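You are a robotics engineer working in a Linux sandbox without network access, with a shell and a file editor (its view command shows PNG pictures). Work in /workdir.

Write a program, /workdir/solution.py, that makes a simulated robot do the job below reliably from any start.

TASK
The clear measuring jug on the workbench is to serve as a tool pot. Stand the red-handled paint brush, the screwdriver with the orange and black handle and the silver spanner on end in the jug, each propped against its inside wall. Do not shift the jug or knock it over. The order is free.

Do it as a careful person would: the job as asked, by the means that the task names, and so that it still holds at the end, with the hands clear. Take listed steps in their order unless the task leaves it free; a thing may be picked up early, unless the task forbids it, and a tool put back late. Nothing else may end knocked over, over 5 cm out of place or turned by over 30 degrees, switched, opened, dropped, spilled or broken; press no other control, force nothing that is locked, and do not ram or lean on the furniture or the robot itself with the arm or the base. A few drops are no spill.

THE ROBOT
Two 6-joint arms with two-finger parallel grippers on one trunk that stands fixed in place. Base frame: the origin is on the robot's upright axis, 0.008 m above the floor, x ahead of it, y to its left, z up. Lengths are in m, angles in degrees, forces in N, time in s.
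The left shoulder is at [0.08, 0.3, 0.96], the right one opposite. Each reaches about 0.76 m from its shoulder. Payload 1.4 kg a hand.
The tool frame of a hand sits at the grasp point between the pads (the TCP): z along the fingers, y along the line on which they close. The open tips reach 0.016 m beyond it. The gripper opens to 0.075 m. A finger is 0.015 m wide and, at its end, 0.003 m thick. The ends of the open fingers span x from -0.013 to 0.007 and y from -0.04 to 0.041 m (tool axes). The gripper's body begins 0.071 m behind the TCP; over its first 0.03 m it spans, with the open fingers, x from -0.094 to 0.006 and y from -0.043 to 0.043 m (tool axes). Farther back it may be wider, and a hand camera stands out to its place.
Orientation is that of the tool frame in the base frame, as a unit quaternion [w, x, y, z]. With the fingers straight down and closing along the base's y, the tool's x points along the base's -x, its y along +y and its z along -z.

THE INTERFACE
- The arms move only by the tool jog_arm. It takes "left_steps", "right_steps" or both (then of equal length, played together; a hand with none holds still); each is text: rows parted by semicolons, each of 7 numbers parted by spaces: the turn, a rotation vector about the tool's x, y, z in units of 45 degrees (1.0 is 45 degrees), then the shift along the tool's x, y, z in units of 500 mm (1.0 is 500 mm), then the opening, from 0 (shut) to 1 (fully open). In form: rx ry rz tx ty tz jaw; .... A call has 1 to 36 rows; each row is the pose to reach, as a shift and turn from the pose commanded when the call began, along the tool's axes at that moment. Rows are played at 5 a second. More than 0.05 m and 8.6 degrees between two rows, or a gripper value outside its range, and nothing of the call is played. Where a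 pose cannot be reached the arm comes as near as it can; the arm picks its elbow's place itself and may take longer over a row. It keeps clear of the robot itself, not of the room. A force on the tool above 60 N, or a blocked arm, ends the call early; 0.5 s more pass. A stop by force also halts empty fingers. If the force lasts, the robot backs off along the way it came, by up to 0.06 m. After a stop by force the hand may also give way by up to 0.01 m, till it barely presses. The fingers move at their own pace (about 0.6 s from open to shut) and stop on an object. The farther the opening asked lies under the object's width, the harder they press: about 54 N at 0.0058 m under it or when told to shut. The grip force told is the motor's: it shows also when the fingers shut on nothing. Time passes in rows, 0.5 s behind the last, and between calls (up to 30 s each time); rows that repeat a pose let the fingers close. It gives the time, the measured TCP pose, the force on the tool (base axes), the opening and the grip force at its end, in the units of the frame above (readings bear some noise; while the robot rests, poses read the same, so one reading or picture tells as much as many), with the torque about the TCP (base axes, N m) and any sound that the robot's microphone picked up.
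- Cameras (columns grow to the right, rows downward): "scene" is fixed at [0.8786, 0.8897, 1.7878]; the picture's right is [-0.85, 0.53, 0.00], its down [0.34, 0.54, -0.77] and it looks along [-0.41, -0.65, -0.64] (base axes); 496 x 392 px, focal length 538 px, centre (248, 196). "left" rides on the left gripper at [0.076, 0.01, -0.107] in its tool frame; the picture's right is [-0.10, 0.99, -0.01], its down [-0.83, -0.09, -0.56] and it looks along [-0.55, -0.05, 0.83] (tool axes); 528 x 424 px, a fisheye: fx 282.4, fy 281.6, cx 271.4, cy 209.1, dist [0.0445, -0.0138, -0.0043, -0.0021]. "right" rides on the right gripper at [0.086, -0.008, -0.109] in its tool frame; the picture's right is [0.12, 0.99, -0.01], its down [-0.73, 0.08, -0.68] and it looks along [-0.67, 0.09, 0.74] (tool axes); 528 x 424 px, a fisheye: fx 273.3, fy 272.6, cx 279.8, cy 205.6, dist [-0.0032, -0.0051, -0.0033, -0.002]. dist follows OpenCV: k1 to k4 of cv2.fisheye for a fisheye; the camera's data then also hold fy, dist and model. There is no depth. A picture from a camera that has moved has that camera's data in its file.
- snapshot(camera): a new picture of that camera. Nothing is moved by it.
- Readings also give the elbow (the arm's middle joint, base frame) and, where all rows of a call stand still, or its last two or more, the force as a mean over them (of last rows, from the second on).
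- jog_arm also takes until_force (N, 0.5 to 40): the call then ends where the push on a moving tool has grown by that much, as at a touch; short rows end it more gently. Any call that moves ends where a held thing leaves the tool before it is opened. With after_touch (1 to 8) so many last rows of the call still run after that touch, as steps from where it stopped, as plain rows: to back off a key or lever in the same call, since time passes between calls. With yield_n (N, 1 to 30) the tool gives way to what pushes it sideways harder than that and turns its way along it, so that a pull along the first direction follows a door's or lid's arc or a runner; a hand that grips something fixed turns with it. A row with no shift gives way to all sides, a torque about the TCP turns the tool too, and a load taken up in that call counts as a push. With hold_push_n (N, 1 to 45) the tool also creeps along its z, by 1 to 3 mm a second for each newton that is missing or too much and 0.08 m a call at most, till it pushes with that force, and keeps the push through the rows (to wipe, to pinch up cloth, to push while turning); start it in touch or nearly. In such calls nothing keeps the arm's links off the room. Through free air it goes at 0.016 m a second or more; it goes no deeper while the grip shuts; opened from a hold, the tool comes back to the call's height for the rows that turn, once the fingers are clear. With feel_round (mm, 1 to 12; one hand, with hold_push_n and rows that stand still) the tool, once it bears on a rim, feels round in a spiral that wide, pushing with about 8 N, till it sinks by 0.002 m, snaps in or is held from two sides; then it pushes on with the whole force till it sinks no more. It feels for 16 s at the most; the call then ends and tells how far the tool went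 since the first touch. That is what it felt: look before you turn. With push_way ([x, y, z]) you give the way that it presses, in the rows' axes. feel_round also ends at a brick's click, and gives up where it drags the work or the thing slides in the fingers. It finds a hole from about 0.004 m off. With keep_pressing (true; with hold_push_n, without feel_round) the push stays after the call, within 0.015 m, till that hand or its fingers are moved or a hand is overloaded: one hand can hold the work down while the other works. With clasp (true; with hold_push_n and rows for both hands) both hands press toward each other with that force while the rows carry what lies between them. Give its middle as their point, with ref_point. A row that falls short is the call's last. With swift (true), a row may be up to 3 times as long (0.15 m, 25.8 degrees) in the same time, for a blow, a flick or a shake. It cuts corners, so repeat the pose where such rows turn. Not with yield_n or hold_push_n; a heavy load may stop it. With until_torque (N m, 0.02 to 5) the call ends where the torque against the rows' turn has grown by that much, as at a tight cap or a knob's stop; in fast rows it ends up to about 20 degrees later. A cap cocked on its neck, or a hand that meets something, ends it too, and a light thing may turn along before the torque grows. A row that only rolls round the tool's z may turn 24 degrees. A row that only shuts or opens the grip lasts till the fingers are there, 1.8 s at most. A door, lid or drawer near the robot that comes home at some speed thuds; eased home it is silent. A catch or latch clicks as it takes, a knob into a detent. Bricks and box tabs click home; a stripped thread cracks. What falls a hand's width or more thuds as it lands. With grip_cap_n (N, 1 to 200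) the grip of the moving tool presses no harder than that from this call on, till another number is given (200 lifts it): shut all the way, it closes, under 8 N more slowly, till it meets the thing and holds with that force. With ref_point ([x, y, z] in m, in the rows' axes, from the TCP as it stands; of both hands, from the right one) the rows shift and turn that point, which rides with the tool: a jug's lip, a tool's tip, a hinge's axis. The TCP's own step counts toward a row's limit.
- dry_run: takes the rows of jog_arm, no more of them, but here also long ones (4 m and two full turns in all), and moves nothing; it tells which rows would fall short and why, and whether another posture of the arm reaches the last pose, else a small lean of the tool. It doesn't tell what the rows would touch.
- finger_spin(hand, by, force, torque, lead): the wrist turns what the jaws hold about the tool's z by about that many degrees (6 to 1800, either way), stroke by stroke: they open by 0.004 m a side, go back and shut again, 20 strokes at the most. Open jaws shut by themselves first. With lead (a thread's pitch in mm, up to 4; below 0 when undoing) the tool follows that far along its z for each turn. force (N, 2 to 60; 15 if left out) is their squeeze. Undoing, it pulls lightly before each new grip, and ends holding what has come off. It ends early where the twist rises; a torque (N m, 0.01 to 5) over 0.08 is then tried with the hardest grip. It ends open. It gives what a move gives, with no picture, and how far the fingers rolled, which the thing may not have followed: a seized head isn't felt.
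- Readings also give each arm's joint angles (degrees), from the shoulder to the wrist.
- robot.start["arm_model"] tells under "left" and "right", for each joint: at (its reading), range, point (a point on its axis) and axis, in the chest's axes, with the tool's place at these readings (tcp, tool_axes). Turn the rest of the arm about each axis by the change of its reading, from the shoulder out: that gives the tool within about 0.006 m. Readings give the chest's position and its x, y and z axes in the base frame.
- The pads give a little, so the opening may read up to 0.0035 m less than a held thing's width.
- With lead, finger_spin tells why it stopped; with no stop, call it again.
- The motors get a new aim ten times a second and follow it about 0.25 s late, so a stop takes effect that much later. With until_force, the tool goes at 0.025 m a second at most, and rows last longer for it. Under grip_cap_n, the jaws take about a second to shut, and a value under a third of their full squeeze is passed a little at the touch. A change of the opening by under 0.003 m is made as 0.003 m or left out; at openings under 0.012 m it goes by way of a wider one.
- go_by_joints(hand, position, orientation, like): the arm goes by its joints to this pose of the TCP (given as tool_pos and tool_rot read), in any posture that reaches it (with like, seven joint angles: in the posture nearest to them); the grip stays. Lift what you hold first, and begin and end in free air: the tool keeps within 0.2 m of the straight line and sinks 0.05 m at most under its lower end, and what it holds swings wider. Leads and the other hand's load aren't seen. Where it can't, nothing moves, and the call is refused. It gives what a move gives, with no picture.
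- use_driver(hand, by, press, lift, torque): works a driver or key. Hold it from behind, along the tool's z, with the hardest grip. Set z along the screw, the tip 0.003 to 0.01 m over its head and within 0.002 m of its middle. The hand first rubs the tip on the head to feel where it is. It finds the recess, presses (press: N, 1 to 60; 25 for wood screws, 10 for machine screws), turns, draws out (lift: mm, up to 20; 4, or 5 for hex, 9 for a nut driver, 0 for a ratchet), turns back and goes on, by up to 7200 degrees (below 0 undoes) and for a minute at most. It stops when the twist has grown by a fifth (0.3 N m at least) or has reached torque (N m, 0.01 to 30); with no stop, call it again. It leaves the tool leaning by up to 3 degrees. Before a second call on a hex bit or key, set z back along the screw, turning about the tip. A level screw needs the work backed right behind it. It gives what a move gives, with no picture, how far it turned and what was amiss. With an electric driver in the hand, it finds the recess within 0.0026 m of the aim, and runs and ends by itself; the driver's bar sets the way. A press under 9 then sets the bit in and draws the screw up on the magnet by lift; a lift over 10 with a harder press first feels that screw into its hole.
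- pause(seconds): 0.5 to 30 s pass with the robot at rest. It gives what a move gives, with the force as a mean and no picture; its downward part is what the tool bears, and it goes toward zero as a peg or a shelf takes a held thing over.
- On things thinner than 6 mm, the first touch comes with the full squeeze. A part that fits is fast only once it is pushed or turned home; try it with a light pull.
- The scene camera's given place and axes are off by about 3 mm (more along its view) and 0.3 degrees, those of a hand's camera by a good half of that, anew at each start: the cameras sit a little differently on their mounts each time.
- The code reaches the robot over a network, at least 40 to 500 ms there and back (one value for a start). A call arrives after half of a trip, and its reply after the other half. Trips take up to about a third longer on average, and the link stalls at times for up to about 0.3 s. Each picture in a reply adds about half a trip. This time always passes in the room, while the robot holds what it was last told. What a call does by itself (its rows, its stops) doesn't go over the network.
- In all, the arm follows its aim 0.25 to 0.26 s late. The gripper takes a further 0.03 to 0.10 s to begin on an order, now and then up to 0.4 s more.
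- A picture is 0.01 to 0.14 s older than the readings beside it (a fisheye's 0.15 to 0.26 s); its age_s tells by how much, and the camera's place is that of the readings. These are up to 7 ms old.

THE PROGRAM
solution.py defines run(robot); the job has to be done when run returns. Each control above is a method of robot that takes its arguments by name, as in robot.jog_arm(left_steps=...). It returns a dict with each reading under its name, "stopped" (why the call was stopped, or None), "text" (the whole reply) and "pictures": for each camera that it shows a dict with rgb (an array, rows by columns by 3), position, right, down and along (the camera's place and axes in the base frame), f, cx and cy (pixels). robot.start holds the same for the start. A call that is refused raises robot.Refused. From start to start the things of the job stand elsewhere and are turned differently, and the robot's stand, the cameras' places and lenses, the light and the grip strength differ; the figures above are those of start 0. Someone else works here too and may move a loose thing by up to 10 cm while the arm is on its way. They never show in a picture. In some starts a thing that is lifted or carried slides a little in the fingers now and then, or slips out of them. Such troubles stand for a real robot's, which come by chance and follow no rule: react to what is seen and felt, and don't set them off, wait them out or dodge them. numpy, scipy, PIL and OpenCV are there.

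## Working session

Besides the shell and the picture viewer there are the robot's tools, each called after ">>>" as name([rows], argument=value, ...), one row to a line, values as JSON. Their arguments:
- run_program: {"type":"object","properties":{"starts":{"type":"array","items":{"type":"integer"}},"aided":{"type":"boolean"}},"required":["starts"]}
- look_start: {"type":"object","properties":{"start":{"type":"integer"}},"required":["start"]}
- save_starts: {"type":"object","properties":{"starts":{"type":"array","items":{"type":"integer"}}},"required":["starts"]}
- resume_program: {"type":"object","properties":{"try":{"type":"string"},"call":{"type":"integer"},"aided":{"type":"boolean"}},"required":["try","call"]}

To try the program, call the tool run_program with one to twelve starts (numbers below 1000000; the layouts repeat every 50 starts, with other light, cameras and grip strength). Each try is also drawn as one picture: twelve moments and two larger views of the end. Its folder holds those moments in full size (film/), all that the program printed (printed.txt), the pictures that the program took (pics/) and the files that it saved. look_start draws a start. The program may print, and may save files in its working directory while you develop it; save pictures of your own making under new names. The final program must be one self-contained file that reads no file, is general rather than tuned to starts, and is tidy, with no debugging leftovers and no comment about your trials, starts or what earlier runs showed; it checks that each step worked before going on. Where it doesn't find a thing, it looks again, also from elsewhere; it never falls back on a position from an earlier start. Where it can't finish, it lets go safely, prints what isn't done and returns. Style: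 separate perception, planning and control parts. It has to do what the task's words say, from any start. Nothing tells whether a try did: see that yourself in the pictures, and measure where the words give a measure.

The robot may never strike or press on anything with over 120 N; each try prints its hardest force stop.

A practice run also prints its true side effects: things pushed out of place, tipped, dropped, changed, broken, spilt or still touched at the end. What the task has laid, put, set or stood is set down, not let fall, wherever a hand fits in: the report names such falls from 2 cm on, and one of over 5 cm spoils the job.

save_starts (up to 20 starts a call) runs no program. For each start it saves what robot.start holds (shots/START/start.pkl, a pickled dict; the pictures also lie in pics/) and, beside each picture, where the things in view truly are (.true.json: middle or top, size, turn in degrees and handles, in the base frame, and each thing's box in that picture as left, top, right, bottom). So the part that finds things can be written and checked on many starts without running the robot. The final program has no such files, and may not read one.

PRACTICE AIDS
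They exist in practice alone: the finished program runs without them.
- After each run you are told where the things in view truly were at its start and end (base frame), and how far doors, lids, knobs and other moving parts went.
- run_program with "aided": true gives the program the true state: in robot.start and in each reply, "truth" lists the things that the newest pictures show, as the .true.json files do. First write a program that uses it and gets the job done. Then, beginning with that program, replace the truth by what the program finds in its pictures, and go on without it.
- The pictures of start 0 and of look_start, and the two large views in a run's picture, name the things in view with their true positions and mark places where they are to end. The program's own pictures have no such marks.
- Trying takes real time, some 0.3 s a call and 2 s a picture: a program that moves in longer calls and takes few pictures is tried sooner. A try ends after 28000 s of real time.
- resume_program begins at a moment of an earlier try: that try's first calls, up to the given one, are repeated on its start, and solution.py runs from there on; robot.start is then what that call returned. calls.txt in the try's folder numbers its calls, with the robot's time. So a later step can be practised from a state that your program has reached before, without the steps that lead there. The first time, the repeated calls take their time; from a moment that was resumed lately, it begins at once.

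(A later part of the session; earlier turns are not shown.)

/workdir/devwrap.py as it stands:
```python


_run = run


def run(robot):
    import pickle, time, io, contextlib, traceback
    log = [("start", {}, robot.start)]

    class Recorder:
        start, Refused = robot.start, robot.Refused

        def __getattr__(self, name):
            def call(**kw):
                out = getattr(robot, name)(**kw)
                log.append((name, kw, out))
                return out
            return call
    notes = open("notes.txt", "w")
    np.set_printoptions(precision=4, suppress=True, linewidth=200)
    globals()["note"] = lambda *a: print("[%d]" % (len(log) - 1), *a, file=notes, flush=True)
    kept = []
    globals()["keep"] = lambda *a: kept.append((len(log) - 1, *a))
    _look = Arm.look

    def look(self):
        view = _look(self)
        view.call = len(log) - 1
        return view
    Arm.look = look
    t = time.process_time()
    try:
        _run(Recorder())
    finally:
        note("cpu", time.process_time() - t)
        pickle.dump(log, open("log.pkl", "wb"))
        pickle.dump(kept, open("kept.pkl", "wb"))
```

View /workdir/pics/a.png

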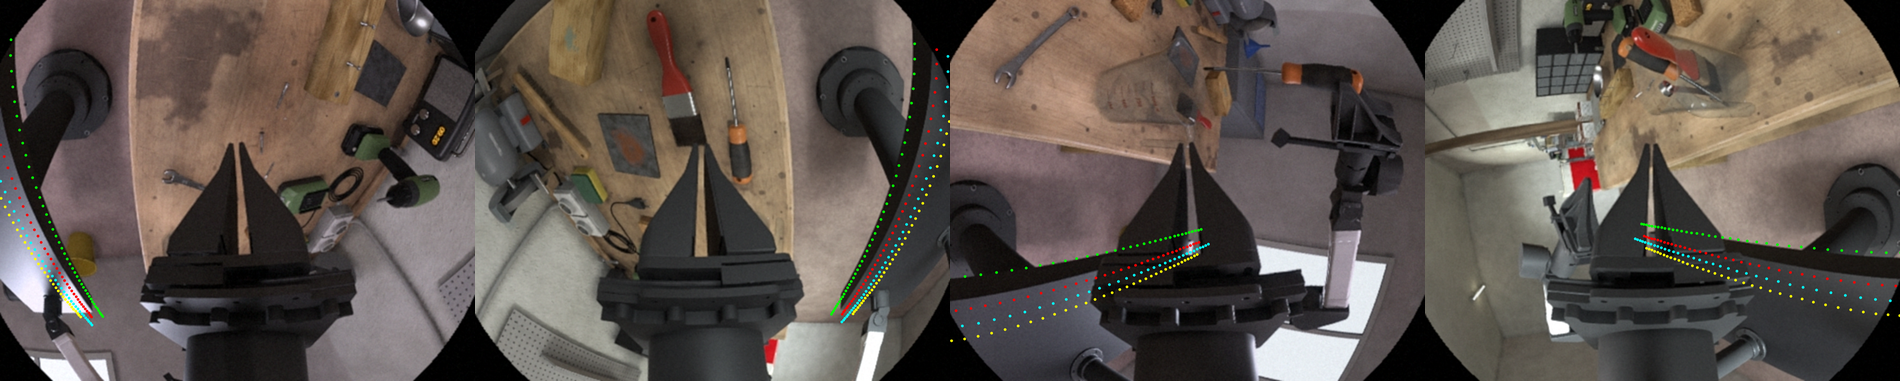

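```bash
cd /workdir && cat build.sh && wc -l parts/*.py devwrap.py && cat parts/10_geometry.py parts/20_models.py
```

```text
#!/bin/bash
# build.sh [final | main.py]
cd /workdir
if [ "$1" = final ]; then cat parts/*.py | python -c "
import sys,re
sys.stdout.write(''.join(l for l in sys.stdin if not re.match(r'\s*(note|keep)\(',l)))" > solution.py
else cat parts/*.py $1 devwrap.py > solution.py; fi
python -m py_compile solution.py && wc -l solution.py
  162 parts/10_geometry.py
  146 parts/20_models.py
  221 parts/30_view.py
  224 parts/40_find.py
   73 parts/50_jug.py
  257 parts/60_plan.py
   95 parts/70_control.py
  296 parts/80_job.py
   37 devwrap.py
 1511 total
"""Stands the screwdriver, the paint brush and the spanner in the measuring jug, each against its wall.

Perception calibrates the arms from the hand cameras' pictures and fits shape models to the tools and the jug.
Planning searches grasps, leaning places and clear routes. Control moves the arms and checks every step.
Lengths are in metres and angles in degrees.
"""
from collections import namedtuple
from functools import cached_property

import cv2
import numpy as np
from scipy import ndimage
from scipy.spatial.transform import Rotation

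UP = np.array([0.0, 0.0, 1.0])


# =============================================================================
# Geometry
# =============================================================================

def unit(v):
    v = np.asarray(v, float)
    return v / np.maximum(np.linalg.norm(v, axis=-1, keepdims=True), 1e-12)


def vector(x, y, z):
    return np.stack(np.broadcast_arrays(x, y, z), -1).astype(float)


def turn(x, y, z):
    """Rotation matrices of rotation vectors."""
    rotvec = np.radians(vector(x, y, z))
    return Rotation.from_rotvec(rotvec.reshape(-1, 3)).as_matrix().reshape(*rotvec.shape, 3)


def rotvec_of(matrix):
    return Rotation.from_matrix(matrix).as_rotvec(degrees=True)


def level(azimuth):
    """Level unit vectors at azimuths."""
    return vector(np.cos(np.radians(azimuth)), np.sin(np.radians(azimuth)), 0.0)


def azimuth_of(v):
    return np.degrees(np.arctan2(v[..., 1], v[..., 0]))


def wrap(angle):
    return (angle + 180.0) % 360.0 - 180.0


def ramp(values, zero, one):
    return np.clip((values - zero) / (one - zero), 0.0, 1.0)


def hand_axes(azimuth, tilt, roll):
    """Axes of a hand whose fingers are tilted from straight down toward an azimuth; unrolled, its camera is below."""
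    return turn(0, 0, azimuth) @ turn(0, 180.0 - tilt, 0) @ turn(0, 0, roll)


def climb(score, start, spread, rounds=9, count=120):
    """Maximise a function of batches of parameters by sampling ever closer round the best of them."""
    rng = np.random.default_rng(0)
    elite = np.atleast_2d(np.array(start, float))
    for shrink in np.geomspace(1.0, 0.04, rounds):
        trials = elite[rng.integers(len(elite), size=count)] + shrink * rng.normal(size=(count, len(spread))) * spread
        trials = np.vstack([elite, elite.mean(0), trials])
        values = score(trials)
        elite = trials[np.argsort(-values)[:8]]
    return elite[0], float(values.max())


class Pose:
    """A rigid transform, or a batch of them: origin p and axes R (as columns)."""

    def __init__(self, p=(0.0, 0.0, 0.0), R=np.eye(3)):
        shape = np.broadcast_shapes(np.shape(p)[:-1], np.shape(R)[:-2])
        self.p = np.broadcast_to(np.asarray(p, float), (*shape, 3))
        self.R = np.array(np.broadcast_to(R, (*shape, 3, 3)), float)

    def __getitem__(self, index):
        return Pose(self.p[index], self.R[index])

    def __matmul__(self, other):
        return Pose(self.p + (self.R @ other.p[..., None])[..., 0], self.R @ other.R)

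    def inverse(self):
        back = np.swapaxes(self.R, -1, -2)
        return Pose(-(back @ self.p[..., None])[..., 0], back)

    def apply(self, points):
        origin = self.p if min(self.p.ndim, np.ndim(points)) == 1 else self.p[..., None, :]
        return np.asarray(points) @ np.swapaxes(self.R, -1, -2) + origin

    def local(self, points):
        return (np.asarray(points) - self.p) @ self.R

    def shifted(self, by):
        return Pose(self.p + by, self.R)

    def toward(self, other, share):
        return Pose(self.p + share * (other.p - self.p), self.R @ turn(*share * rotvec_of(self.R.T @ other.R)))

    def gap(self, other):
        """Distance and angle to another pose."""
        return np.array([np.linalg.norm(other.p - self.p), np.linalg.norm(rotvec_of(self.R.T @ other.R))])


class Kinematics:
    """One arm: a swivel, three parallel pitch joints, a side bend and a roll."""

    USED = [0, 1, 3, 4, 5, 6]
    NEUTRAL = np.array([0.0, 0.0, 90.0, 90.0, 90.0, 0.0])

    def __init__(self, model, chest):
        self.axes = unit(np.array(model["axis"])[self.USED] @ chest.R.T)
        self.points = chest.apply(np.array(model["point"])[self.USED])
        self.tool = chest @ Pose(model["tcp"], Rotation.from_matrix(np.transpose(model["tool_axes"])).as_matrix())
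        self.at = np.array(model["at"])[self.USED]
        self.low, self.high = np.array(model["range"])[self.USED].T
        links = self.links(self.NEUTRAL)
        self.axes = np.array([link.R @ axis for link, axis in zip(links, self.axes)])
        self.points = np.array([link.apply(point) for link, point in zip(links, self.points)])
        self.tool, self.at = links[-1] @ self.tool, self.NEUTRAL
        self.wrist = np.array([*self.points[5, :2], self.points[4, 2]])

    def links(self, q):
        poses, pose = [], Pose()
        crosses = np.cross(np.eye(3), self.axes[:, None])
        angles = np.moveaxis(np.radians(q - self.at), -1, 0)[..., None, None]
        for cross, point, angle in zip(crosses, self.points, angles):
            R = np.eye(3) + np.sin(angle) * cross + (1.0 - np.cos(angle)) * (cross @ cross)
            pose = pose @ Pose(point - R @ point, R)
            poses.append(pose)
        return poses

    def forward(self, q):
        return self.links(q)[-1] @ self.tool

    def solve(self, pose):
        """Elbow-up joint angles for a hand pose, and the length by which the arm could still stretch."""
        move = pose @ self.tool.inverse()
        wrist = move.apply(self.wrist) - self.points[0]
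        swivel = azimuth_of(wrist)
        M = turn(0, 0, -swivel) @ move.R
        pitch = np.degrees(np.arctan2(M[..., 0, 2], M[..., 2, 2]))
        bend = np.degrees(np.arcsin(np.clip(-M[..., 1, 2], -1, 1)))
        roll = np.degrees(np.arctan2(M[..., 1, 0], M[..., 1, 1]))
        reach = (self.points[0] + vector(np.hypot(wrist[..., 0], wrist[..., 1]), 0.0, wrist[..., 2])
                 + turn(0, pitch, 0) @ (self.points[3] - self.wrist) - self.points[1])
        (a, slope_a), (b, slope_b), (c, slope_c) = (
            (np.hypot(v[..., 0], v[..., 2]), np.degrees(np.arctan2(v[..., 0], v[..., 2])))
            for v in (self.points[2] - self.points[1], self.points[3] - self.points[2], reach))
        lift = slope_c - np.degrees(np.arccos(np.clip((a * a + c * c - b * b) / (2 * a * c), -1, 1))) - slope_a
        fold = slope_c + np.degrees(np.arccos(np.clip((b * b + c * c - a * a) / (2 * b * c), -1, 1))) - slope_b - lift
        signs = np.sign([self.axes[0, 2], *self.axes[1:4, 1], self.axes[4, 0], self.axes[5, 2]])
        return self.NEUTRAL + signs * np.stack([swivel, lift, fold, pitch - lift - fold, bend, roll], -1), a + b - c

    def inverse(self, pose):
        return self.solve(pose)[0]


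# =============================================================================
# Shapes of the hand, the tools and the jug
# =============================================================================

FULL_OPENING = 0.075
FINGER_SECTIONS = np.array([  # hand z, back edge in hand x, thickness
    [0.016, -0.006, 0.003], [0.0, -0.020, 0.004], [-0.020, -0.040, 0.009],
    [-0.040, -0.066, 0.019], [-0.052, -0.094, 0.024], [-0.072, -0.094, 0.024]])
FINGER_FRONT, FINGER_TIP = 0.007, 0.016
PADS = np.array([0.0, 0.0, 0.008])  # about where the fingers press on a tool
RED, ORANGE, DARK, STEEL = range(4)


def hand_balls(opening, mount):
    """Balls (x, y, z, radius) that fill the fingers, the gripper's body and the camera."""
    balls = []
    for z in (0.013, 0.005, -0.005, -0.016, -0.028, -0.042, -0.058):
        back, thick = (np.interp(-z, -FINGER_SECTIONS[:, 0], FINGER_SECTIONS[:, k]) for k in (1, 2))
        radius = max(thick / 2, 0.003)
        for x in np.linspace(FINGER_FRONT - radius, back + radius, 2 + int(-back / 0.022)):
            balls += [(x, side * (opening + thick) / 2, z, radius) for side in (-1, 1)]
    balls += [(x, y, -0.081, 0.013) for x in np.linspace(-0.083, -0.005, 4) for y in (-0.033, 0.0, 0.033)]
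    balls += [(-0.044, 0.0, z, 0.032) for z in (-0.11, -0.14, -0.17)]
    balls += [(-0.078, 0.0, -0.1, 0.022), (0.01, 0.0, -0.124, 0.008), (0.04, 0.0, -0.124, 0.008)]
    return np.array(balls + [(*mount.apply([0.0, 0.0, -0.012]), 0.02)])


class Tool:
    """A tool's shape. Its x runs from the head (held) to the foot, y across its width, z through its thickness."""

    def __init__(self, name, profile, bands, holes, hold, waist, balance, squint, sector):
        self.name = name
        self.profile = 0.001 * np.array(profile, float).T  # place along the tool, half width, half thickness
        self.hold, self.waist = hold, waist  # where it is held to be stood up, and to be shifted on the bench
        self.balance = balance  # its centre of mass
        self.squint = squint  # how far the fingers may lean across it in a grasp
        self.sector = sector  # the side of the jug that is kept for it
        self.head, self.foot = self.profile[0, [0, -1]]
        self.height = self.profile[2].max()
        self.flat = self.profile[1].max() > 2.0 * self.height
        self.stations = np.arange(self.head - 0.0075, self.foot + 0.009, 0.003)
        self.width, self.thickness = self.section(self.stations)
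        self.solid = (self.stations > self.head) & (self.stations < self.foot)
        starts, hues = np.transpose(bands)
        self.hues = hues.astype(int)[np.maximum(np.searchsorted(0.001 * starts, self.stations) - 1, 0)]
        places = np.linspace(self.head + self.profile[2, 0], self.foot - self.profile[2, -1], 22)
        self.balls = np.unique([(s, side * (w - h), 0.0, h) for s, w, h in zip(places, *self.section(places))
                                for side in ((-1, 0, 1) if self.flat else (0,))], axis=0)
        self.strokes = self._trace(0.001 * starts[1:], holes)

    def _trace(self, seams, holes):
        """Short strokes along the outline, the seams and the holes; their ends are stations and shares of the width."""
        lengths = np.r_[0.0, np.cumsum(np.hypot(*np.diff(self.profile[:2]) * [[1.0], [2.5]]))]
        stations = np.interp(np.linspace(0.0, lengths[-1], 50), lengths, self.profile[0])
        lines = [np.c_[stations, np.full(50, side)] for side in (-1.0, 1.0)]
        for station in (self.head, *seams, self.foot):
            shares = np.linspace(-0.8, 0.8, 2 + min(int(self.section(station)[0] / 0.0015), 10))
            lines.append(np.c_[np.full_like(shares, station), shares])
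        for station, radius, span in holes:
            rim = 0.001 * (vector(station, 0.0, 0.0) - radius * level(np.linspace(-span / 2, span / 2, span // 18 + 1)))
            lines.append(np.c_[rim[:, 0], rim[:, 1] / self.section(rim[:, 0])[0]])
        return np.concatenate([np.stack([line[:-1], line[1:]], 1) for line in lines])

    def outline(self, poses, eye):
        """For a batch of poses: the ends of the strokes in the room, on the side that faces an eye."""
        station, share = self.strokes.reshape(-1, 2).T
        width, thick = self.section(station)
        sight = np.einsum("ni,nij->nj", eye - poses.p, poses.R)
        angle = np.arctan2(sight[:, 2:] / thick, sight[:, 1:2] / width) + np.arcsin(share)
        return poses.apply(vector(station, width * np.cos(angle), thick * np.sin(angle))).reshape(len(angle), -1, 2, 3)

    def section(self, station):
        """Half width and half thickness at places along the tool."""
        return np.interp(station, *self.profile[[0, 1]]), np.interp(station, *self.profile[[0, 2]])

    def distance(self, pose, points):
        s, y, z = np.moveaxis(pose.local(points), -1, 0)
        width, thick = self.section(s)
        beside = np.sqrt(np.maximum(np.abs(y) - width + thick, 0.0) ** 2 + z * z) - thick
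        beyond = np.maximum(np.maximum(s - self.foot, self.head - s), 0.0)
        return np.where(beyond > 0.0, np.sqrt(np.maximum(beside, 0.0) ** 2 + beyond ** 2), beside)

    def lying(self, x, y, yaw, bench):
        return Pose(vector(x, y, bench + self.height), turn(0, 0, yaw))

    def standing(self, foot, rise, facing):
        """The pose with its foot at a point, its head in a direction from there, and its top face to an azimuth."""
        rise = unit(rise)
        across = unit(np.cross(rise, level(facing)))
        return Pose(foot + self.foot * rise, np.stack(np.broadcast_arrays(-rise, across, np.cross(across, rise)), -1))


SCREWDRIVER = Tool(
    "screwdriver",
    [(-102, 9, 9), (-100, 12, 12), (-97, 14.7, 14.5), (-91, 16.5, 15), (-62, 16.4, 15.5), (-45, 15.8, 15),
     (-32, 14.2, 14), (-22, 12.5, 12.5), (-13, 12.2, 12.2), (-4, 13, 13), (0, 11.7, 11.7), (2.5, 8, 8), (3.5, 2.7, 2.7),
     (102, 2.5, 2.5)],
    [(-102, ORANGE), (-83.5, DARK), (-22, ORANGE), (3, STEEL), (90, DARK)], [],
    hold=-0.074, waist=-0.055, balance=-0.045, squint=20.0, sector=0.0)
BRUSH = Tool(
    "paint brush",
    [(-110, 4, 3), (-107, 8.7, 5), (-102, 12.2, 6.5), (-93, 14.2, 8), (-78, 15.1, 8.5), (-63, 13.9, 8), (-43, 10.8, 8),
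     (-30, 9.5, 7.5), (-19, 11.1, 7.5), (-9, 15.7, 7.5), (1, 20.1, 7.5), (11, 22.8, 7.5), (20, 24.5, 7.5),
     (57, 25.2, 7.5), (110, 25.5, 6)],
    [(-110, RED), (20, STEEL), (57, DARK)], [],
    hold=-0.078, waist=-0.034, balance=0.010, squint=10.0, sector=-120.0)
SPANNER = Tool(
    "spanner",
    [(-86.5, 3.3, 4.5), (-84, 7.5, 4.5), (-80.5, 10, 4.5), (-76.5, 10.7, 4.5), (-72, 9.5, 4.5), (-67, 6.8, 3),
     (-50, 5.8, 2.5), (-10, 6.1, 2.5), (48, 7.7, 2.5), (61, 9.7, 3), (66, 13.3, 3), (73, 15, 3), (80, 13.3, 3),
     (86, 8, 3)],
    [(-86.5, STEEL)], [(-76.3, 7.2, 360), (74.7, 6.5, 180)],
    hold=-0.0765, waist=0.0, balance=0.003, squint=6.0, sector=120.0)
TOOLS = (SCREWDRIVER, BRUSH, SPANNER)


class Jug:
    """A tapering pot with a handle and, opposite, a spout; base is the middle of its underside."""

    HEIGHT, FLOOR, WALL = 0.145, 0.006, 0.003
    HANDLE = np.array([(0.064, 0.135), (0.074, 0.135), (0.084, 0.133), (0.093, 0.127)]
                      + [(0.096, z) for z in np.arange(0.116, 0.03, -0.01)])  # radius and height along it

    def __init__(self, base, handle=None):
        self.base = np.array(base, float)
        self.floor, self.mouth = self.base + self.FLOOR * UP, self.base + self.HEIGHT * UP
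        self.handle = handle  # azimuth of the handle; None stands for anywhere

    @staticmethod
    def radius(height):
        """Outer radius at a height above the base."""
        return 0.0485 + 0.07 * height

    def distance(self, points):
        """Distance from the wall, the handle and the spout."""
        x, y, z = np.moveaxis(Pose(self.base, turn(0, 0, self.handle or 0.0)).local(points), -1, 0)
        r = np.sqrt(x * x + y * y)
        low = np.minimum(z, self.HEIGHT - self.WALL / 2)
        wall = np.sqrt((r - self.radius(low) + self.WALL / 2) ** 2 + (z - low) ** 2) - self.WALL / 2
        if self.handle is None:
            x, y = r, 0.0
        handle = np.sqrt((x - np.clip(x, 0.068, 0.092)) ** 2 + y * y + np.maximum(z - 0.129, 0.0) ** 2) - 0.011
        spout = np.sqrt((x + 0.064) ** 2 + y * y + (z - 0.137) ** 2) - 0.009
        return np.minimum(wall, np.minimum(handle, spout))
```

```bash
cd /workdir && cat parts/30_view.py parts/40_find.py
```

```text
# =============================================================================
# Perception: cameras and their calibration
# =============================================================================

class Calibration:
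    """Joint offsets, sag and camera mount of one arm: the step from motor readings to true poses."""

    SPREAD = np.array([1.0, 0.7, 0.7, 2.0, 2.0, 2.5, 0.15, 0.15, 0.15, 1.2, 1.2, 1.2, 0.3])
    SAG = np.array([0.0, 0.8, 0.8, 3.5, 3.5, 0.0])  # degrees that a joint gives for each metre of the gripper's lever

    def __init__(self, kinematics, mount):
        self.kinematics = kinematics
        self.given_mount = mount
        self.values = np.zeros(len(self.SPREAD))

    @property
    def mount(self):
        return Pose(self.given_mount.p + 0.001 * self.values[9:12], turn(*self.values[6:9]) @ self.given_mount.R)

    def _offsets(self, q):
        k = self.kinematics
        links = k.links(q)
        mass = links[-1].apply(k.wrist - 0.05 * UP)
        levers = [np.cross(mass - link.apply(point), link.R @ axis)[..., 2]
                  for link, point, axis in zip(links, k.points, k.axes)]
        return self.values[:6] + self.SAG * (1.0 + self.values[12]) * np.stack(levers, -1)

    def true_pose(self, reading):
        q = self.kinematics.inverse(reading)
        return self.kinematics.forward(q + self._offsets(q))

    def reading_for(self, pose):
        q = self.kinematics.inverse(pose)
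        return self.kinematics.forward(q - self._offsets(q))


def camera_pose(picture):
    axes = np.transpose([picture["right"], picture["down"], picture["along"]])
    return Pose(picture["position"], Rotation.from_matrix(axes).as_matrix())


class View:
    """One picture with its lens and pose. Colours are log brightness, log red/green and log green/blue."""

    def __init__(self, picture, calibration=None, opening=FULL_OPENING):
        self.rgb = np.ascontiguousarray(picture["rgb"], np.uint8)
        self.focal = np.array([picture["f"], picture.get("fy", picture["f"])])
        self.centre = np.array([picture["cx"], picture["cy"]]) - 0.5
        self.bend = np.r_[picture["dist"][::-1], 1.0] if picture.get("model") == "fisheye" else None
        self.pose = camera_pose(picture)
        self.calibration = calibration
        log = np.log(cv2.GaussianBlur(self.rgb.astype(np.float32), (0, 0), 0.7) + 8.0)
        self.colour = np.dstack([log.mean(2), log[..., 0] - log[..., 1], log[..., 1] - log[..., 2]])
        self.free = np.ones(self.rgb.shape[:2], np.float32)
        if calibration:
            self.reading = self.pose @ calibration.given_mount.inverse()
            self.relocate()
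            self._mask_own_hand(opening)

    def relocate(self):
        """Take over the arm's present calibration."""
        self.hand = self.calibration.true_pose(self.reading)
        self.pose = self.hand @ self.calibration.mount

    def _mask_own_hand(self, opening):
        rows, cols = np.indices(self.free.shape)
        rim = np.hypot(cols - self.centre[0], rows - self.centre[1]) > 0.85 * self.focal[0]
        hidden = cv2.morphologyEx((rim & (self.rgb.max(2) < 12)).astype(np.uint8), cv2.MORPH_OPEN, np.ones((7, 7)))
        solids = [[(x, y, z) for x in (-0.094, FINGER_FRONT) for y in (-0.045, 0.0, 0.045) for z in (-0.064, -0.14)]]
        for side in (-1, 1):
            for pair in zip(FINGER_SECTIONS, FINGER_SECTIONS[1:]):
                solids.append([(x, side * (opening / 2 + y), z) for z, back, thick in pair
                               for x in (back, FINGER_FRONT) for y in (0.0, thick)])
        for solid in solids:
            cv2.fillConvexPoly(hidden, cv2.convexHull(self.project(self.hand.apply(solid)).astype(np.int32)), 1)
        self.free[cv2.dilate(hidden, cv2.getStructuringElement(cv2.MORPH_ELLIPSE, (17, 17))) > 0] = 0.0

    def project(self, points):
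        x, y, z = np.moveaxis(self.pose.local(points), -1, 0)
        if self.bend is None:
            scale = 1.0 / np.maximum(z, 1e-3)
        else:
            radius = np.hypot(x, y) + 1e-9
            angle = np.minimum(np.arctan2(radius, z), 1.4)
            scale = np.where(angle < 1.25, angle * np.polyval(self.bend, angle * angle), 2.0) / radius
        return np.stack([x * scale, y * scale], -1) * self.focal + self.centre

    def rays(self, pixels):
        """Unit rays in the camera's axes."""
        xy = (np.asarray(pixels, float) - self.centre) / self.focal
        radius = np.linalg.norm(xy, axis=-1, keepdims=True) + 1e-9
        if self.bend is None:
            angle = np.arctan(radius)
        else:
            table = np.linspace(0.0, 1.25, 500)
            angle = np.interp(radius, table * np.polyval(self.bend, table * table), table)
        return np.concatenate([xy * np.sin(angle) / radius, np.cos(angle)], -1)

    def sample(self, image, points):
        """An image's values where points of the room show, and whether they are in free view."""
        return self.read(image, self.project(points))

    def read(self, image, pixels):
        shape = pixels.shape[:-1]
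        pixels = pixels.reshape(-1, 2).astype(np.float32)
        count = len(pixels)
        pixels = np.resize(pixels, (-(-count // 256), 256, 2))
        values, seen = (cv2.remap(layer, pixels, None, cv2.INTER_LINEAR) for layer in (image, self.free))
        values = values.reshape(-1, *image.shape[2:])[:count].reshape(shape + image.shape[2:])
        return values, seen.ravel()[:count].reshape(shape) > 0.99

    @cached_property
    def hues(self):
        return hues_of(self.colour)

    @cached_property
    def edges(self):
        """Cosine and sine of twice the direction of the edge at each pixel, scaled by how clear it is."""
        down, right = np.gradient(self.colour * np.float32([1.0, 1.5, 1.5]), axis=(0, 1))
        xx, yy, xy = (cv2.GaussianBlur(np.sum(a * b, 2), (0, 0), 0.5)
                      for a, b in ((right, right), (down, down), (right, down)))
        power = xx + yy
        scale = 0.5 * power + cv2.GaussianBlur(power, (0, 0), 3.0) + 2.0 * np.median(power)
        return np.dstack([yy - xx, -2.0 * xy]) / scale[..., None]

    def keep_changes(self, earlier):
        """Damp what an earlier picture from the same place already showed."""
        change = self.colour - earlier.colour
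        change -= np.median(change[self.free > 0], 0)
        size = np.linalg.norm(cv2.GaussianBlur(change, (0, 0), 0.8) * [1.0, 2.5, 2.5], axis=-1)
        fresh = ramp(size, 0.05, 0.25).astype(np.float32)
        self.hues, self.edges = self.hues * fresh[..., None], self.edges * cv2.dilate(fresh, np.ones((5, 5)))[..., None]
        return self

    @cached_property
    def features(self):
        grey = cv2.cvtColor(self.rgb, cv2.COLOR_RGB2GRAY)
        mask = cv2.erode(self.free.astype(np.uint8), np.ones((9, 9)))
        points, marks = cv2.SIFT_create(1500, contrastThreshold=0.01).detectAndCompute(grey, mask)
        if marks is None:
            return np.zeros((0, 3)), np.zeros((0, 128))
        return self.rays(np.array([point.pt for point in points]) - 0.25), unit(np.sqrt(marks)).astype(np.float32)


def match_views(first, second):
    """Pairs of rays that show the same spot in two views."""
    (rays_a, marks_a), (rays_b, marks_b) = first.features, second.features
    none = np.zeros((0, 3)), np.zeros((0, 3))
    if min(len(rays_a), len(rays_b)) < 12 or np.linalg.norm(first.pose.p - second.pose.p) < 0.03:
        return none
    distance = np.sqrt(np.maximum(2.0 - 2.0 * marks_a @ marks_b.T, 0.0))
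    nearest, runner_up = np.partition(distance, 1, axis=1)[:, :2].T
    partner = distance.argmin(1)
    good = (nearest < 0.8 * runner_up) & (distance.argmin(0)[partner] == np.arange(len(partner)))
    a, b = rays_a[good], rays_b[partner[good]]
    if len(a) < 12:
        return none
    fits = cv2.findEssentialMat(a[:, :2] / a[:, 2:], b[:, :2] / b[:, 2:], np.eye(3), cv2.RANSAC, 0.999, 0.007)[1]
    if fits is None or np.count_nonzero(fits) < 12:
        return none
    return a[fits.ravel() > 0], b[fits.ravel() > 0]


def calibrate(views, calibrations):
    """Fit the arms' calibrations so that the views agree and the bench top is level. Gives the top's height."""
    pairs = [(i, j, *match_views(views[i], views[j])) for i in range(len(views)) for j in range(i)]
    first, second = (np.concatenate([np.full(len(pair[2]), pair[k]) for pair in pairs]) for k in (0, 1))
    rays_a, rays_b = (np.concatenate([pair[k] for pair in pairs]) for k in (2, 3))
    if len(first) < 100:
        return None
    spread = np.concatenate([calibration.SPREAD for calibration in calibrations])
    pixel = 1.0 / views[0].focal[0]
    readings = Pose([view.reading.p for view in views], [view.reading.R for view in views])

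    def triangulate(x):
        """Miss of each ray pair in pixels, its meeting point, and pixels per metre of that point's height."""
        p, R = np.empty_like(readings.p), np.empty_like(readings.R)
        for calibration, values in zip(calibrations, x[:-1].reshape(len(calibrations), -1)):
            calibration.values = values
            own = [view.calibration is calibration for view in views]
            cameras = calibration.true_pose(readings[own]) @ calibration.mount
            p[own], R[own] = cameras.p, cameras.R
        a, b = np.einsum("nij,nj->ni", R[first], rays_a), np.einsum("nij,nj->ni", R[second], rays_b)
        base, normal = p[second] - p[first], np.cross(a, b)
        off_a, off_b = np.cross(base, a), np.cross(base, b)
        miss = np.sum(off_a * b, 1) / np.sqrt(np.sum(off_a ** 2 + off_b ** 2, 1)) / pixel
        sine = np.linalg.norm(normal, axis=1) + 1e-6
        far_a, far_b = np.sum(off_b * normal, 1) / sine ** 2, np.sum(off_a * normal, 1) / sine ** 2
        point = (p[first] + far_a[:, None] * a + p[second] + far_b[:, None] * b) / 2
        gain = sine / (np.hypot(far_a * b[:, 2], far_b * a[:, 2]) + 0.02) / pixel
        return miss, point, gain

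    def solve(x, flat, scales):
        def residuals(y):
            miss, point, gain = triangulate(y)
            return np.r_[miss, ((point[:, 2] - 0.001 * y[-1]) * gain)[flat]]

        prior = np.r_[(2.0 / spread) ** 2, 1e-9]
        for scale in scales:
            r = residuals(x)
            J = np.transpose([(residuals(x + step) - r) / 1e-3 for step in 1e-3 * np.eye(len(x))])
            weight = 1.0 / (1.0 + (r / scale) ** 2) ** 2
            x = x - np.linalg.solve(J.T @ (J * weight[:, None]) + np.diag(prior), J.T @ (weight * r) + prior * x)
        return x

    x = solve(np.zeros(len(spread) + 1), [], (30, 15, 8, 4, 2, 1.5, 1.5))
    for band, scales in ((0.012, (6, 3, 2)), (0.006, (1.5, 1.2, 1.2))):
        miss, point, gain = triangulate(x)
        sharp = (np.abs(miss) < 2.0) & (gain > 100.0) & (point[:, 2] < readings.p[:, 2].min())
        heights = np.sort(point[sharp, 2])
        if len(heights) < 30:
            return None
        crowd = np.searchsorted(heights, heights + 0.003) - np.searchsorted(heights, heights - 0.003)
        x[-1] = 1000.0 * heights[crowd.argmax()]
        x = solve(x, sharp & (np.abs(point[:, 2] - 0.001 * x[-1]) < band), scales)
    triangulate(x)
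    for view in views:
        view.relocate()
    return 0.001 * x[-1]


# =============================================================================
# Perception: the bench and the tools
# =============================================================================

def hues_of(colour):
    """How red, orange, dark and steel-grey colours are that are given relative to the bench's wood."""
    bright, red, yellow = np.moveaxis(colour, -1, 0)
    warmth = red + yellow
    return np.stack([ramp(red - 0.5 * yellow, 0.15, 0.55),
                     ramp(warmth, 0.08, 0.40) * ramp(red, 0.05, 0.22) * ramp(red - yellow, 0.75, 0.50),
                     ramp(bright, -0.15, -0.80) * ramp(warmth, 0.10, -0.10),
                     ramp(warmth, 0.05, -0.35)], -1)


def tool_evidence(tool, poses, view):
    """For a batch of poses: how well each station stands out in its own colour, and whether it is in view."""
    spine = poses.apply(vector(tool.stations, 0.0, 0.0))
    across = unit(np.cross(poses.R[:, :, 0], poses.p - view.pose.p))
    share = np.einsum("ni,nij->nj", across, poses.R)
    half = np.hypot(share[:, 1:2] * tool.width, share[:, 2:] * tool.thickness)
    offsets = np.maximum(half[..., None] + [-0.0045, -0.002, 0.002, 0.005], 0.0)[:, :, None] * [[-1.0], [1.0]]
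    values, seen = view.sample(view.hues, spine[:, :, None, None] + offsets[..., None] * across[:, None, None, None])
    values = np.take_along_axis(values, tool.hues[None, :, None, None, None], -1)[..., 0]
    contrast = values[..., :2].mean((2, 3)) - values[..., 2:].mean(3).max(2)
    return np.where(tool.solid, contrast, -np.maximum(contrast, 0.0)), seen.all((2, 3))


def likeness(tool, poses, views):
    """For a batch of poses: the tool's contrast, as a mean over its colours that needs all of them."""
    groups = (tool.hues[:, None] == np.unique(tool.hues)).astype(float)
    total = count = 0.0
    for view in views:
        contrast, seen = tool_evidence(tool, poses, view)
        total, count = total + (contrast * seen) @ groups, count + seen @ groups
    merit, weight = np.arcsinh(5.0 * total / np.maximum(count, 1.0)), count / groups.sum(0)
    return np.sinh(np.mean(merit * weight, 1) / np.maximum(weight.mean(1), 0.4)) / 5.0


def crispness(tool, poses, view):
    """For a batch of poses: how well the tool's strokes lie on edges of the picture."""
    ends = view.project(tool.outline(poses, view.pose.p))
    edges, seen = view.read(view.edges, ends.mean(2))
    x, y = np.moveaxis(unit(ends[:, :, 1] - ends[:, :, 0]), -1, 0)
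    return np.mean(seen * (edges[..., 0] * (x * x - y * y) + edges[..., 1] * 2.0 * x * y - 0.1), 1)


class BenchMap:
    """The bench top as seen from above, put together from several views."""

    CELL = 0.0025

    def __init__(self, views, height, low=(0.22, -0.66), high=(0.86, 0.66)):
        self.views, self.height, self.low = views, height, np.array(low)
        x, y = np.meshgrid(*(np.arange(a, b, self.CELL) for a, b in zip(low, high)), indexing="ij")
        self.points = np.dstack([x, y, np.full_like(x, height)])
        layers = []
        for view in views:
            colour, seen = view.sample(view.colour, self.points)
            seen &= unit(view.pose.p - self.points)[..., 2] > 0.4
            layers.append(np.where(seen[..., None], colour, np.inf))
        self.layers = np.array(layers)
        self.count = np.isfinite(self.layers[..., 0]).sum(0)
        self.colour = self.quantile(self.layers, 0.5)

    def quantile(self, layers, share):
        rank = np.round(share * np.maximum(self.count - 1, 0)).astype(int)
        return np.nan_to_num(np.take_along_axis(np.sort(layers, 0), rank[None, ..., None], 0)[0], posinf=0.0)

    def guesses(self, tool):
        """Places and yaws at which the map looks most like the tool."""
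        hues = cv2.GaussianBlur(hues_of(self.colour), (0, 0), 1.0)
        margin = int(0.15 / self.CELL)
        rows, cols = self.count.shape
        padded = np.pad(np.moveaxis(hues, -1, 0), ((0, 0), (margin, margin), (margin, margin)))

        def at(hue, offset):
            i, j = margin + np.round(offset[:2] / self.CELL).astype(int)
            return padded[hue, i:i + rows, j:j + cols]

        best, yaws = np.full((rows, cols), -np.inf), np.zeros((rows, cols))
        for yaw in np.arange(0.0, 360.0, 4.0):
            along, across, parts = level(yaw), level(yaw + 90.0), {}
            for k in np.flatnonzero(tool.solid)[1::3]:
                middle, side, hue = tool.stations[k] * along, (tool.width[k] + 0.007) * across, tool.hues[k]
                parts.setdefault(hue, []).append(
                    at(hue, middle) - np.maximum(at(hue, middle + side), at(hue, middle - side)))
            total = sum(np.arcsinh(5.0 * sum(part) / len(part)) for part in parts.values())
            yaws[total > best] = yaw
            best = np.maximum(best, total)
        peaks = np.nonzero(best == ndimage.maximum_filter(best, 15))
        top = tuple(index[np.argsort(-best[peaks])[:4]] for index in peaks)
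        return np.c_[self.points[top][:, :2], yaws[top]]


def find_lying(tool, views, bench, expected=None):
    """The pose in which a tool most likely lies on the bench, and how well its colours and edges fit there."""
    bounds = {} if expected is None else {"low": expected.p[:2] - 0.25, "high": expected.p[:2] + 0.25}
    guesses = list(BenchMap(views, bench + tool.height, **bounds).guesses(tool))
    if expected is not None:
        guesses.append(np.r_[expected.p[:2], azimuth_of(expected.R[:, 0])])
    fits = []
    for guess in guesses:
        pose = tool.lying(*guess, bench)
        shown = [tool_evidence(tool, pose[None], view)[1].mean() for view in views]
        sharp = [unit(view.pose.p - pose.p)[2] / np.linalg.norm(view.pose.p - pose.p) for view in views]
        best_views = [views[k] for k in np.argsort(-np.multiply(shown, sharp))[:3]]
        x = climb(lambda x: likeness(tool, tool.lying(*x.T, bench), best_views), guess, [0.004, 0.004, 2.0], 6, 40)[0]
        for flip in (0.0, 180.0) if len(set(tool.hues)) == 1 else (0.0,):
            fits.append(sharpen(tool, tool.lying(*x + [0.0, 0.0, flip], bench), best_views))
    pose, value = max(fits, key=lambda fit: fit[1])
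    note("find", tool.name, pose.p, azimuth_of(pose.R[:, 0]).round(1), np.round([b for a, b in fits], 2))
    keep("fit", tool.name, pose.p, pose.R, value, [v.call for v in views])
    return pose, value


def sharpen(tool, rough, views):
    """Fit a lying tool's edges, from a pose that was found by its colours."""
    def poses(x):
        return rough @ Pose(vector(x[..., 0], x[..., 1], 0.0), turn(0, 0, x[..., 2]))

    def score(x):
        return np.mean([crispness(tool, poses(x), view) for view in views], 0)

    starts = [[along, beside, 0.0] for along in np.linspace(-0.024, 0.024, 25) for beside in (-0.001, 0.0, 0.001)]
    x, value = climb(score, starts, [0.002, 0.001, 0.8], 6, 40)
    return poses(x), value + 0.5 * likeness(tool, poses(x[None]), views)[0]


def find_held(tool, seat, own, other=None):
    """The tool's pose between the fingers, where it may have slid and swung, and how well its edges fit there.

    own is a view from the hand that holds it, other one from the other hand, whose calibration may differ a little.
    """
    def seats(x):
        return Pose(x[..., :3] + PADS, turn(0.0, x[..., 3], x[..., 4])) @ seat.shifted(-PADS)

    def score(x):
        value = crispness(tool, own.hand @ seats(x), own)
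        if other:
            value = value + 0.7 * crispness(tool, (own.hand @ seats(x)).shifted(x[:, 5:] @ other.pose.R[:, :2].T), other)
        return value - 0.01 * np.sum(np.hypot(x / [0.008, 0.002, 0.004, 12.0, 2.0, 0.003, 0.003], 0.5) - 0.5, 1)

    starts = [[slide, 0.0, depth, swing, 0.0, 0.0, 0.0] for slide in np.linspace(-0.024, 0.024, 17)
              for depth in (-0.004, 0.0, 0.004) for swing in range(-44, 45, 2)]
    spread = [0.002, 0.0007, 0.002, 2.0, 0.7, 0.003, 0.003]
    x, value = max((climb(score, start, spread, 10, 120) for start in (starts, np.zeros(7))), key=lambda fit: fit[1])
    note("held", tool.name, (x * [1000, 1000, 1000, 1, 1, 1000, 1000]).round(1), round(value, 2), crispness(tool, own.hand @ seats(x[None]), own))
    keep("fit", tool.name, (own.hand @ seats(x)).p, (own.hand @ seats(x)).R, value, [v.call for v in (own, other) if v])
    return seats(x), value


def find_standing(tool, jug, views, expected=None):
    """The pose in which a tool most likely stands in the jug, and how well its colours and edges fit there."""
    def poses(x):
        foot = jug.floor + vector(x[..., 0], x[..., 1], x[..., 5])
        return tool.standing(foot, jug.mouth + vector(x[..., 2], x[..., 3], 0.0) - foot, x[..., 4])

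    def score(x):
        beyond = np.maximum(np.hypot(x[:, [0, 2]], x[:, [1, 3]]) - [0.047, 0.058], 0.0)
        return (np.mean([crispness(tool, poses(x), view) for view in views], 0) + 0.5 * likeness(tool, poses(x), views)
                - 0.01 * np.sum((np.c_[beyond, x[:, 5]] / 0.005) ** 2, 1))

    feet = [(x, y) for x in np.linspace(-0.045, 0.045, 11) for y in np.linspace(-0.045, 0.045, 11)
            if np.hypot(x, y) < 0.048]
    starts = np.array([[*foot, *(0.055 - tool.height) * level(a)[:2], a, 0.0] for a in range(0, 360, 6) for foot in feet])
    sides = sorted(((side, score(side)) for side in np.split(starts, 12)), key=lambda side: -side[1].max())
    groups = [side[np.argsort(-values)[:8]] for side, values in sides[:4]]
    if expected is not None:
        foot = expected.apply([tool.foot, 0.0, 0.0]) - jug.floor
        gate = foot + (Jug.HEIGHT - Jug.FLOOR) * expected.R[:, 0] / expected.R[2, 0]
        groups.append([*foot[:2], *gate[:2], azimuth_of(expected.R[:, 2]), 0.0])
    fits = [climb(score, group, [0.005, 0.005, 0.004, 0.004, 25.0, 0.003], 10, 90) for group in groups]
    x, value = max(fits, key=lambda fit: fit[1])
    note("standing", tool.name, x.round(3), np.round([b for a, b in fits], 2))
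    keep("fit", tool.name, poses(x).p, poses(x).R, value, [v.call for v in views])
    return poses(x), value


def wood_colour(views, bench):
    """The commonest colour at the bench's height, as one camera shows it."""
    chart = BenchMap(views, bench)
    colours = chart.colour[chart.count >= 3]
    colours = colours[colours[:, 1:].sum(1) > np.quantile(colours[:, 1:].sum(1), 0.35)]
    mode = np.median(colours, 0)
    for _ in range(8):
        mode = np.median(colours[np.linalg.norm(colours[:, 1:] - mode[1:], axis=1) < 0.07], 0)
    return mode


class Bench:
    """The bench top's height, its outline and the clutter on it."""

    CLUTTER_HEIGHT = 0.045

    def __init__(self, views, height, known):
        """known gives the distance of points from the things that do not count as clutter."""
        chart = BenchMap(views, height)
        self.height, self.low = height, chart.low
        wood = (chart.quantile(chart.layers[..., 1:].sum(-1, keepdims=True), 0.0)[..., 0] > -0.09) & (chart.count > 1)
        patches, count = ndimage.label(ndimage.binary_opening(wood, np.ones((9, 9))))
        sizes = np.bincount(patches.ravel(), minlength=2)
        wide = (patches > 0) & (sizes[patches] > 0.25 * sizes[1:].max())
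        top = np.zeros(wood.shape, np.uint8)
        cv2.fillConvexPoly(top, cv2.convexHull(np.argwhere(wide)[:, ::-1].astype(np.int32)), 1)
        self._inside = chart.CELL * (ndimage.distance_transform_edt(top) - ndimage.distance_transform_edt(1 - top))
        odd = np.abs(ndimage.gaussian_filter(chart.colour[..., 1:].sum(-1), 1.0) + 0.01) > 0.125
        clutter = odd & (self._inside > 0.03) & (known(chart.points) > 0.0)
        self._room = chart.CELL * (ndimage.distance_transform_edt(~clutter) - ndimage.distance_transform_edt(clutter))

    def _look_up(self, table, points):
        cells = np.clip((points[..., :2] - self.low) / BenchMap.CELL + 0.5, 0, np.array(table.shape) - 1).astype(int)
        return table[cells[..., 0], cells[..., 1]]

    def inside(self, points):
        """How far points lie within the top's outline."""
        return self._look_up(self._inside, points)

    def room(self, points):
        """Distance from the clutter."""
        above = np.maximum(points[..., 2] - self.height - self.CLUTTER_HEIGHT, 0.0)
        beside = self._look_up(self._room, points)
        return np.where(above > 0.0, np.sqrt(np.maximum(beside, 0.0) ** 2 + above ** 2), beside)
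```

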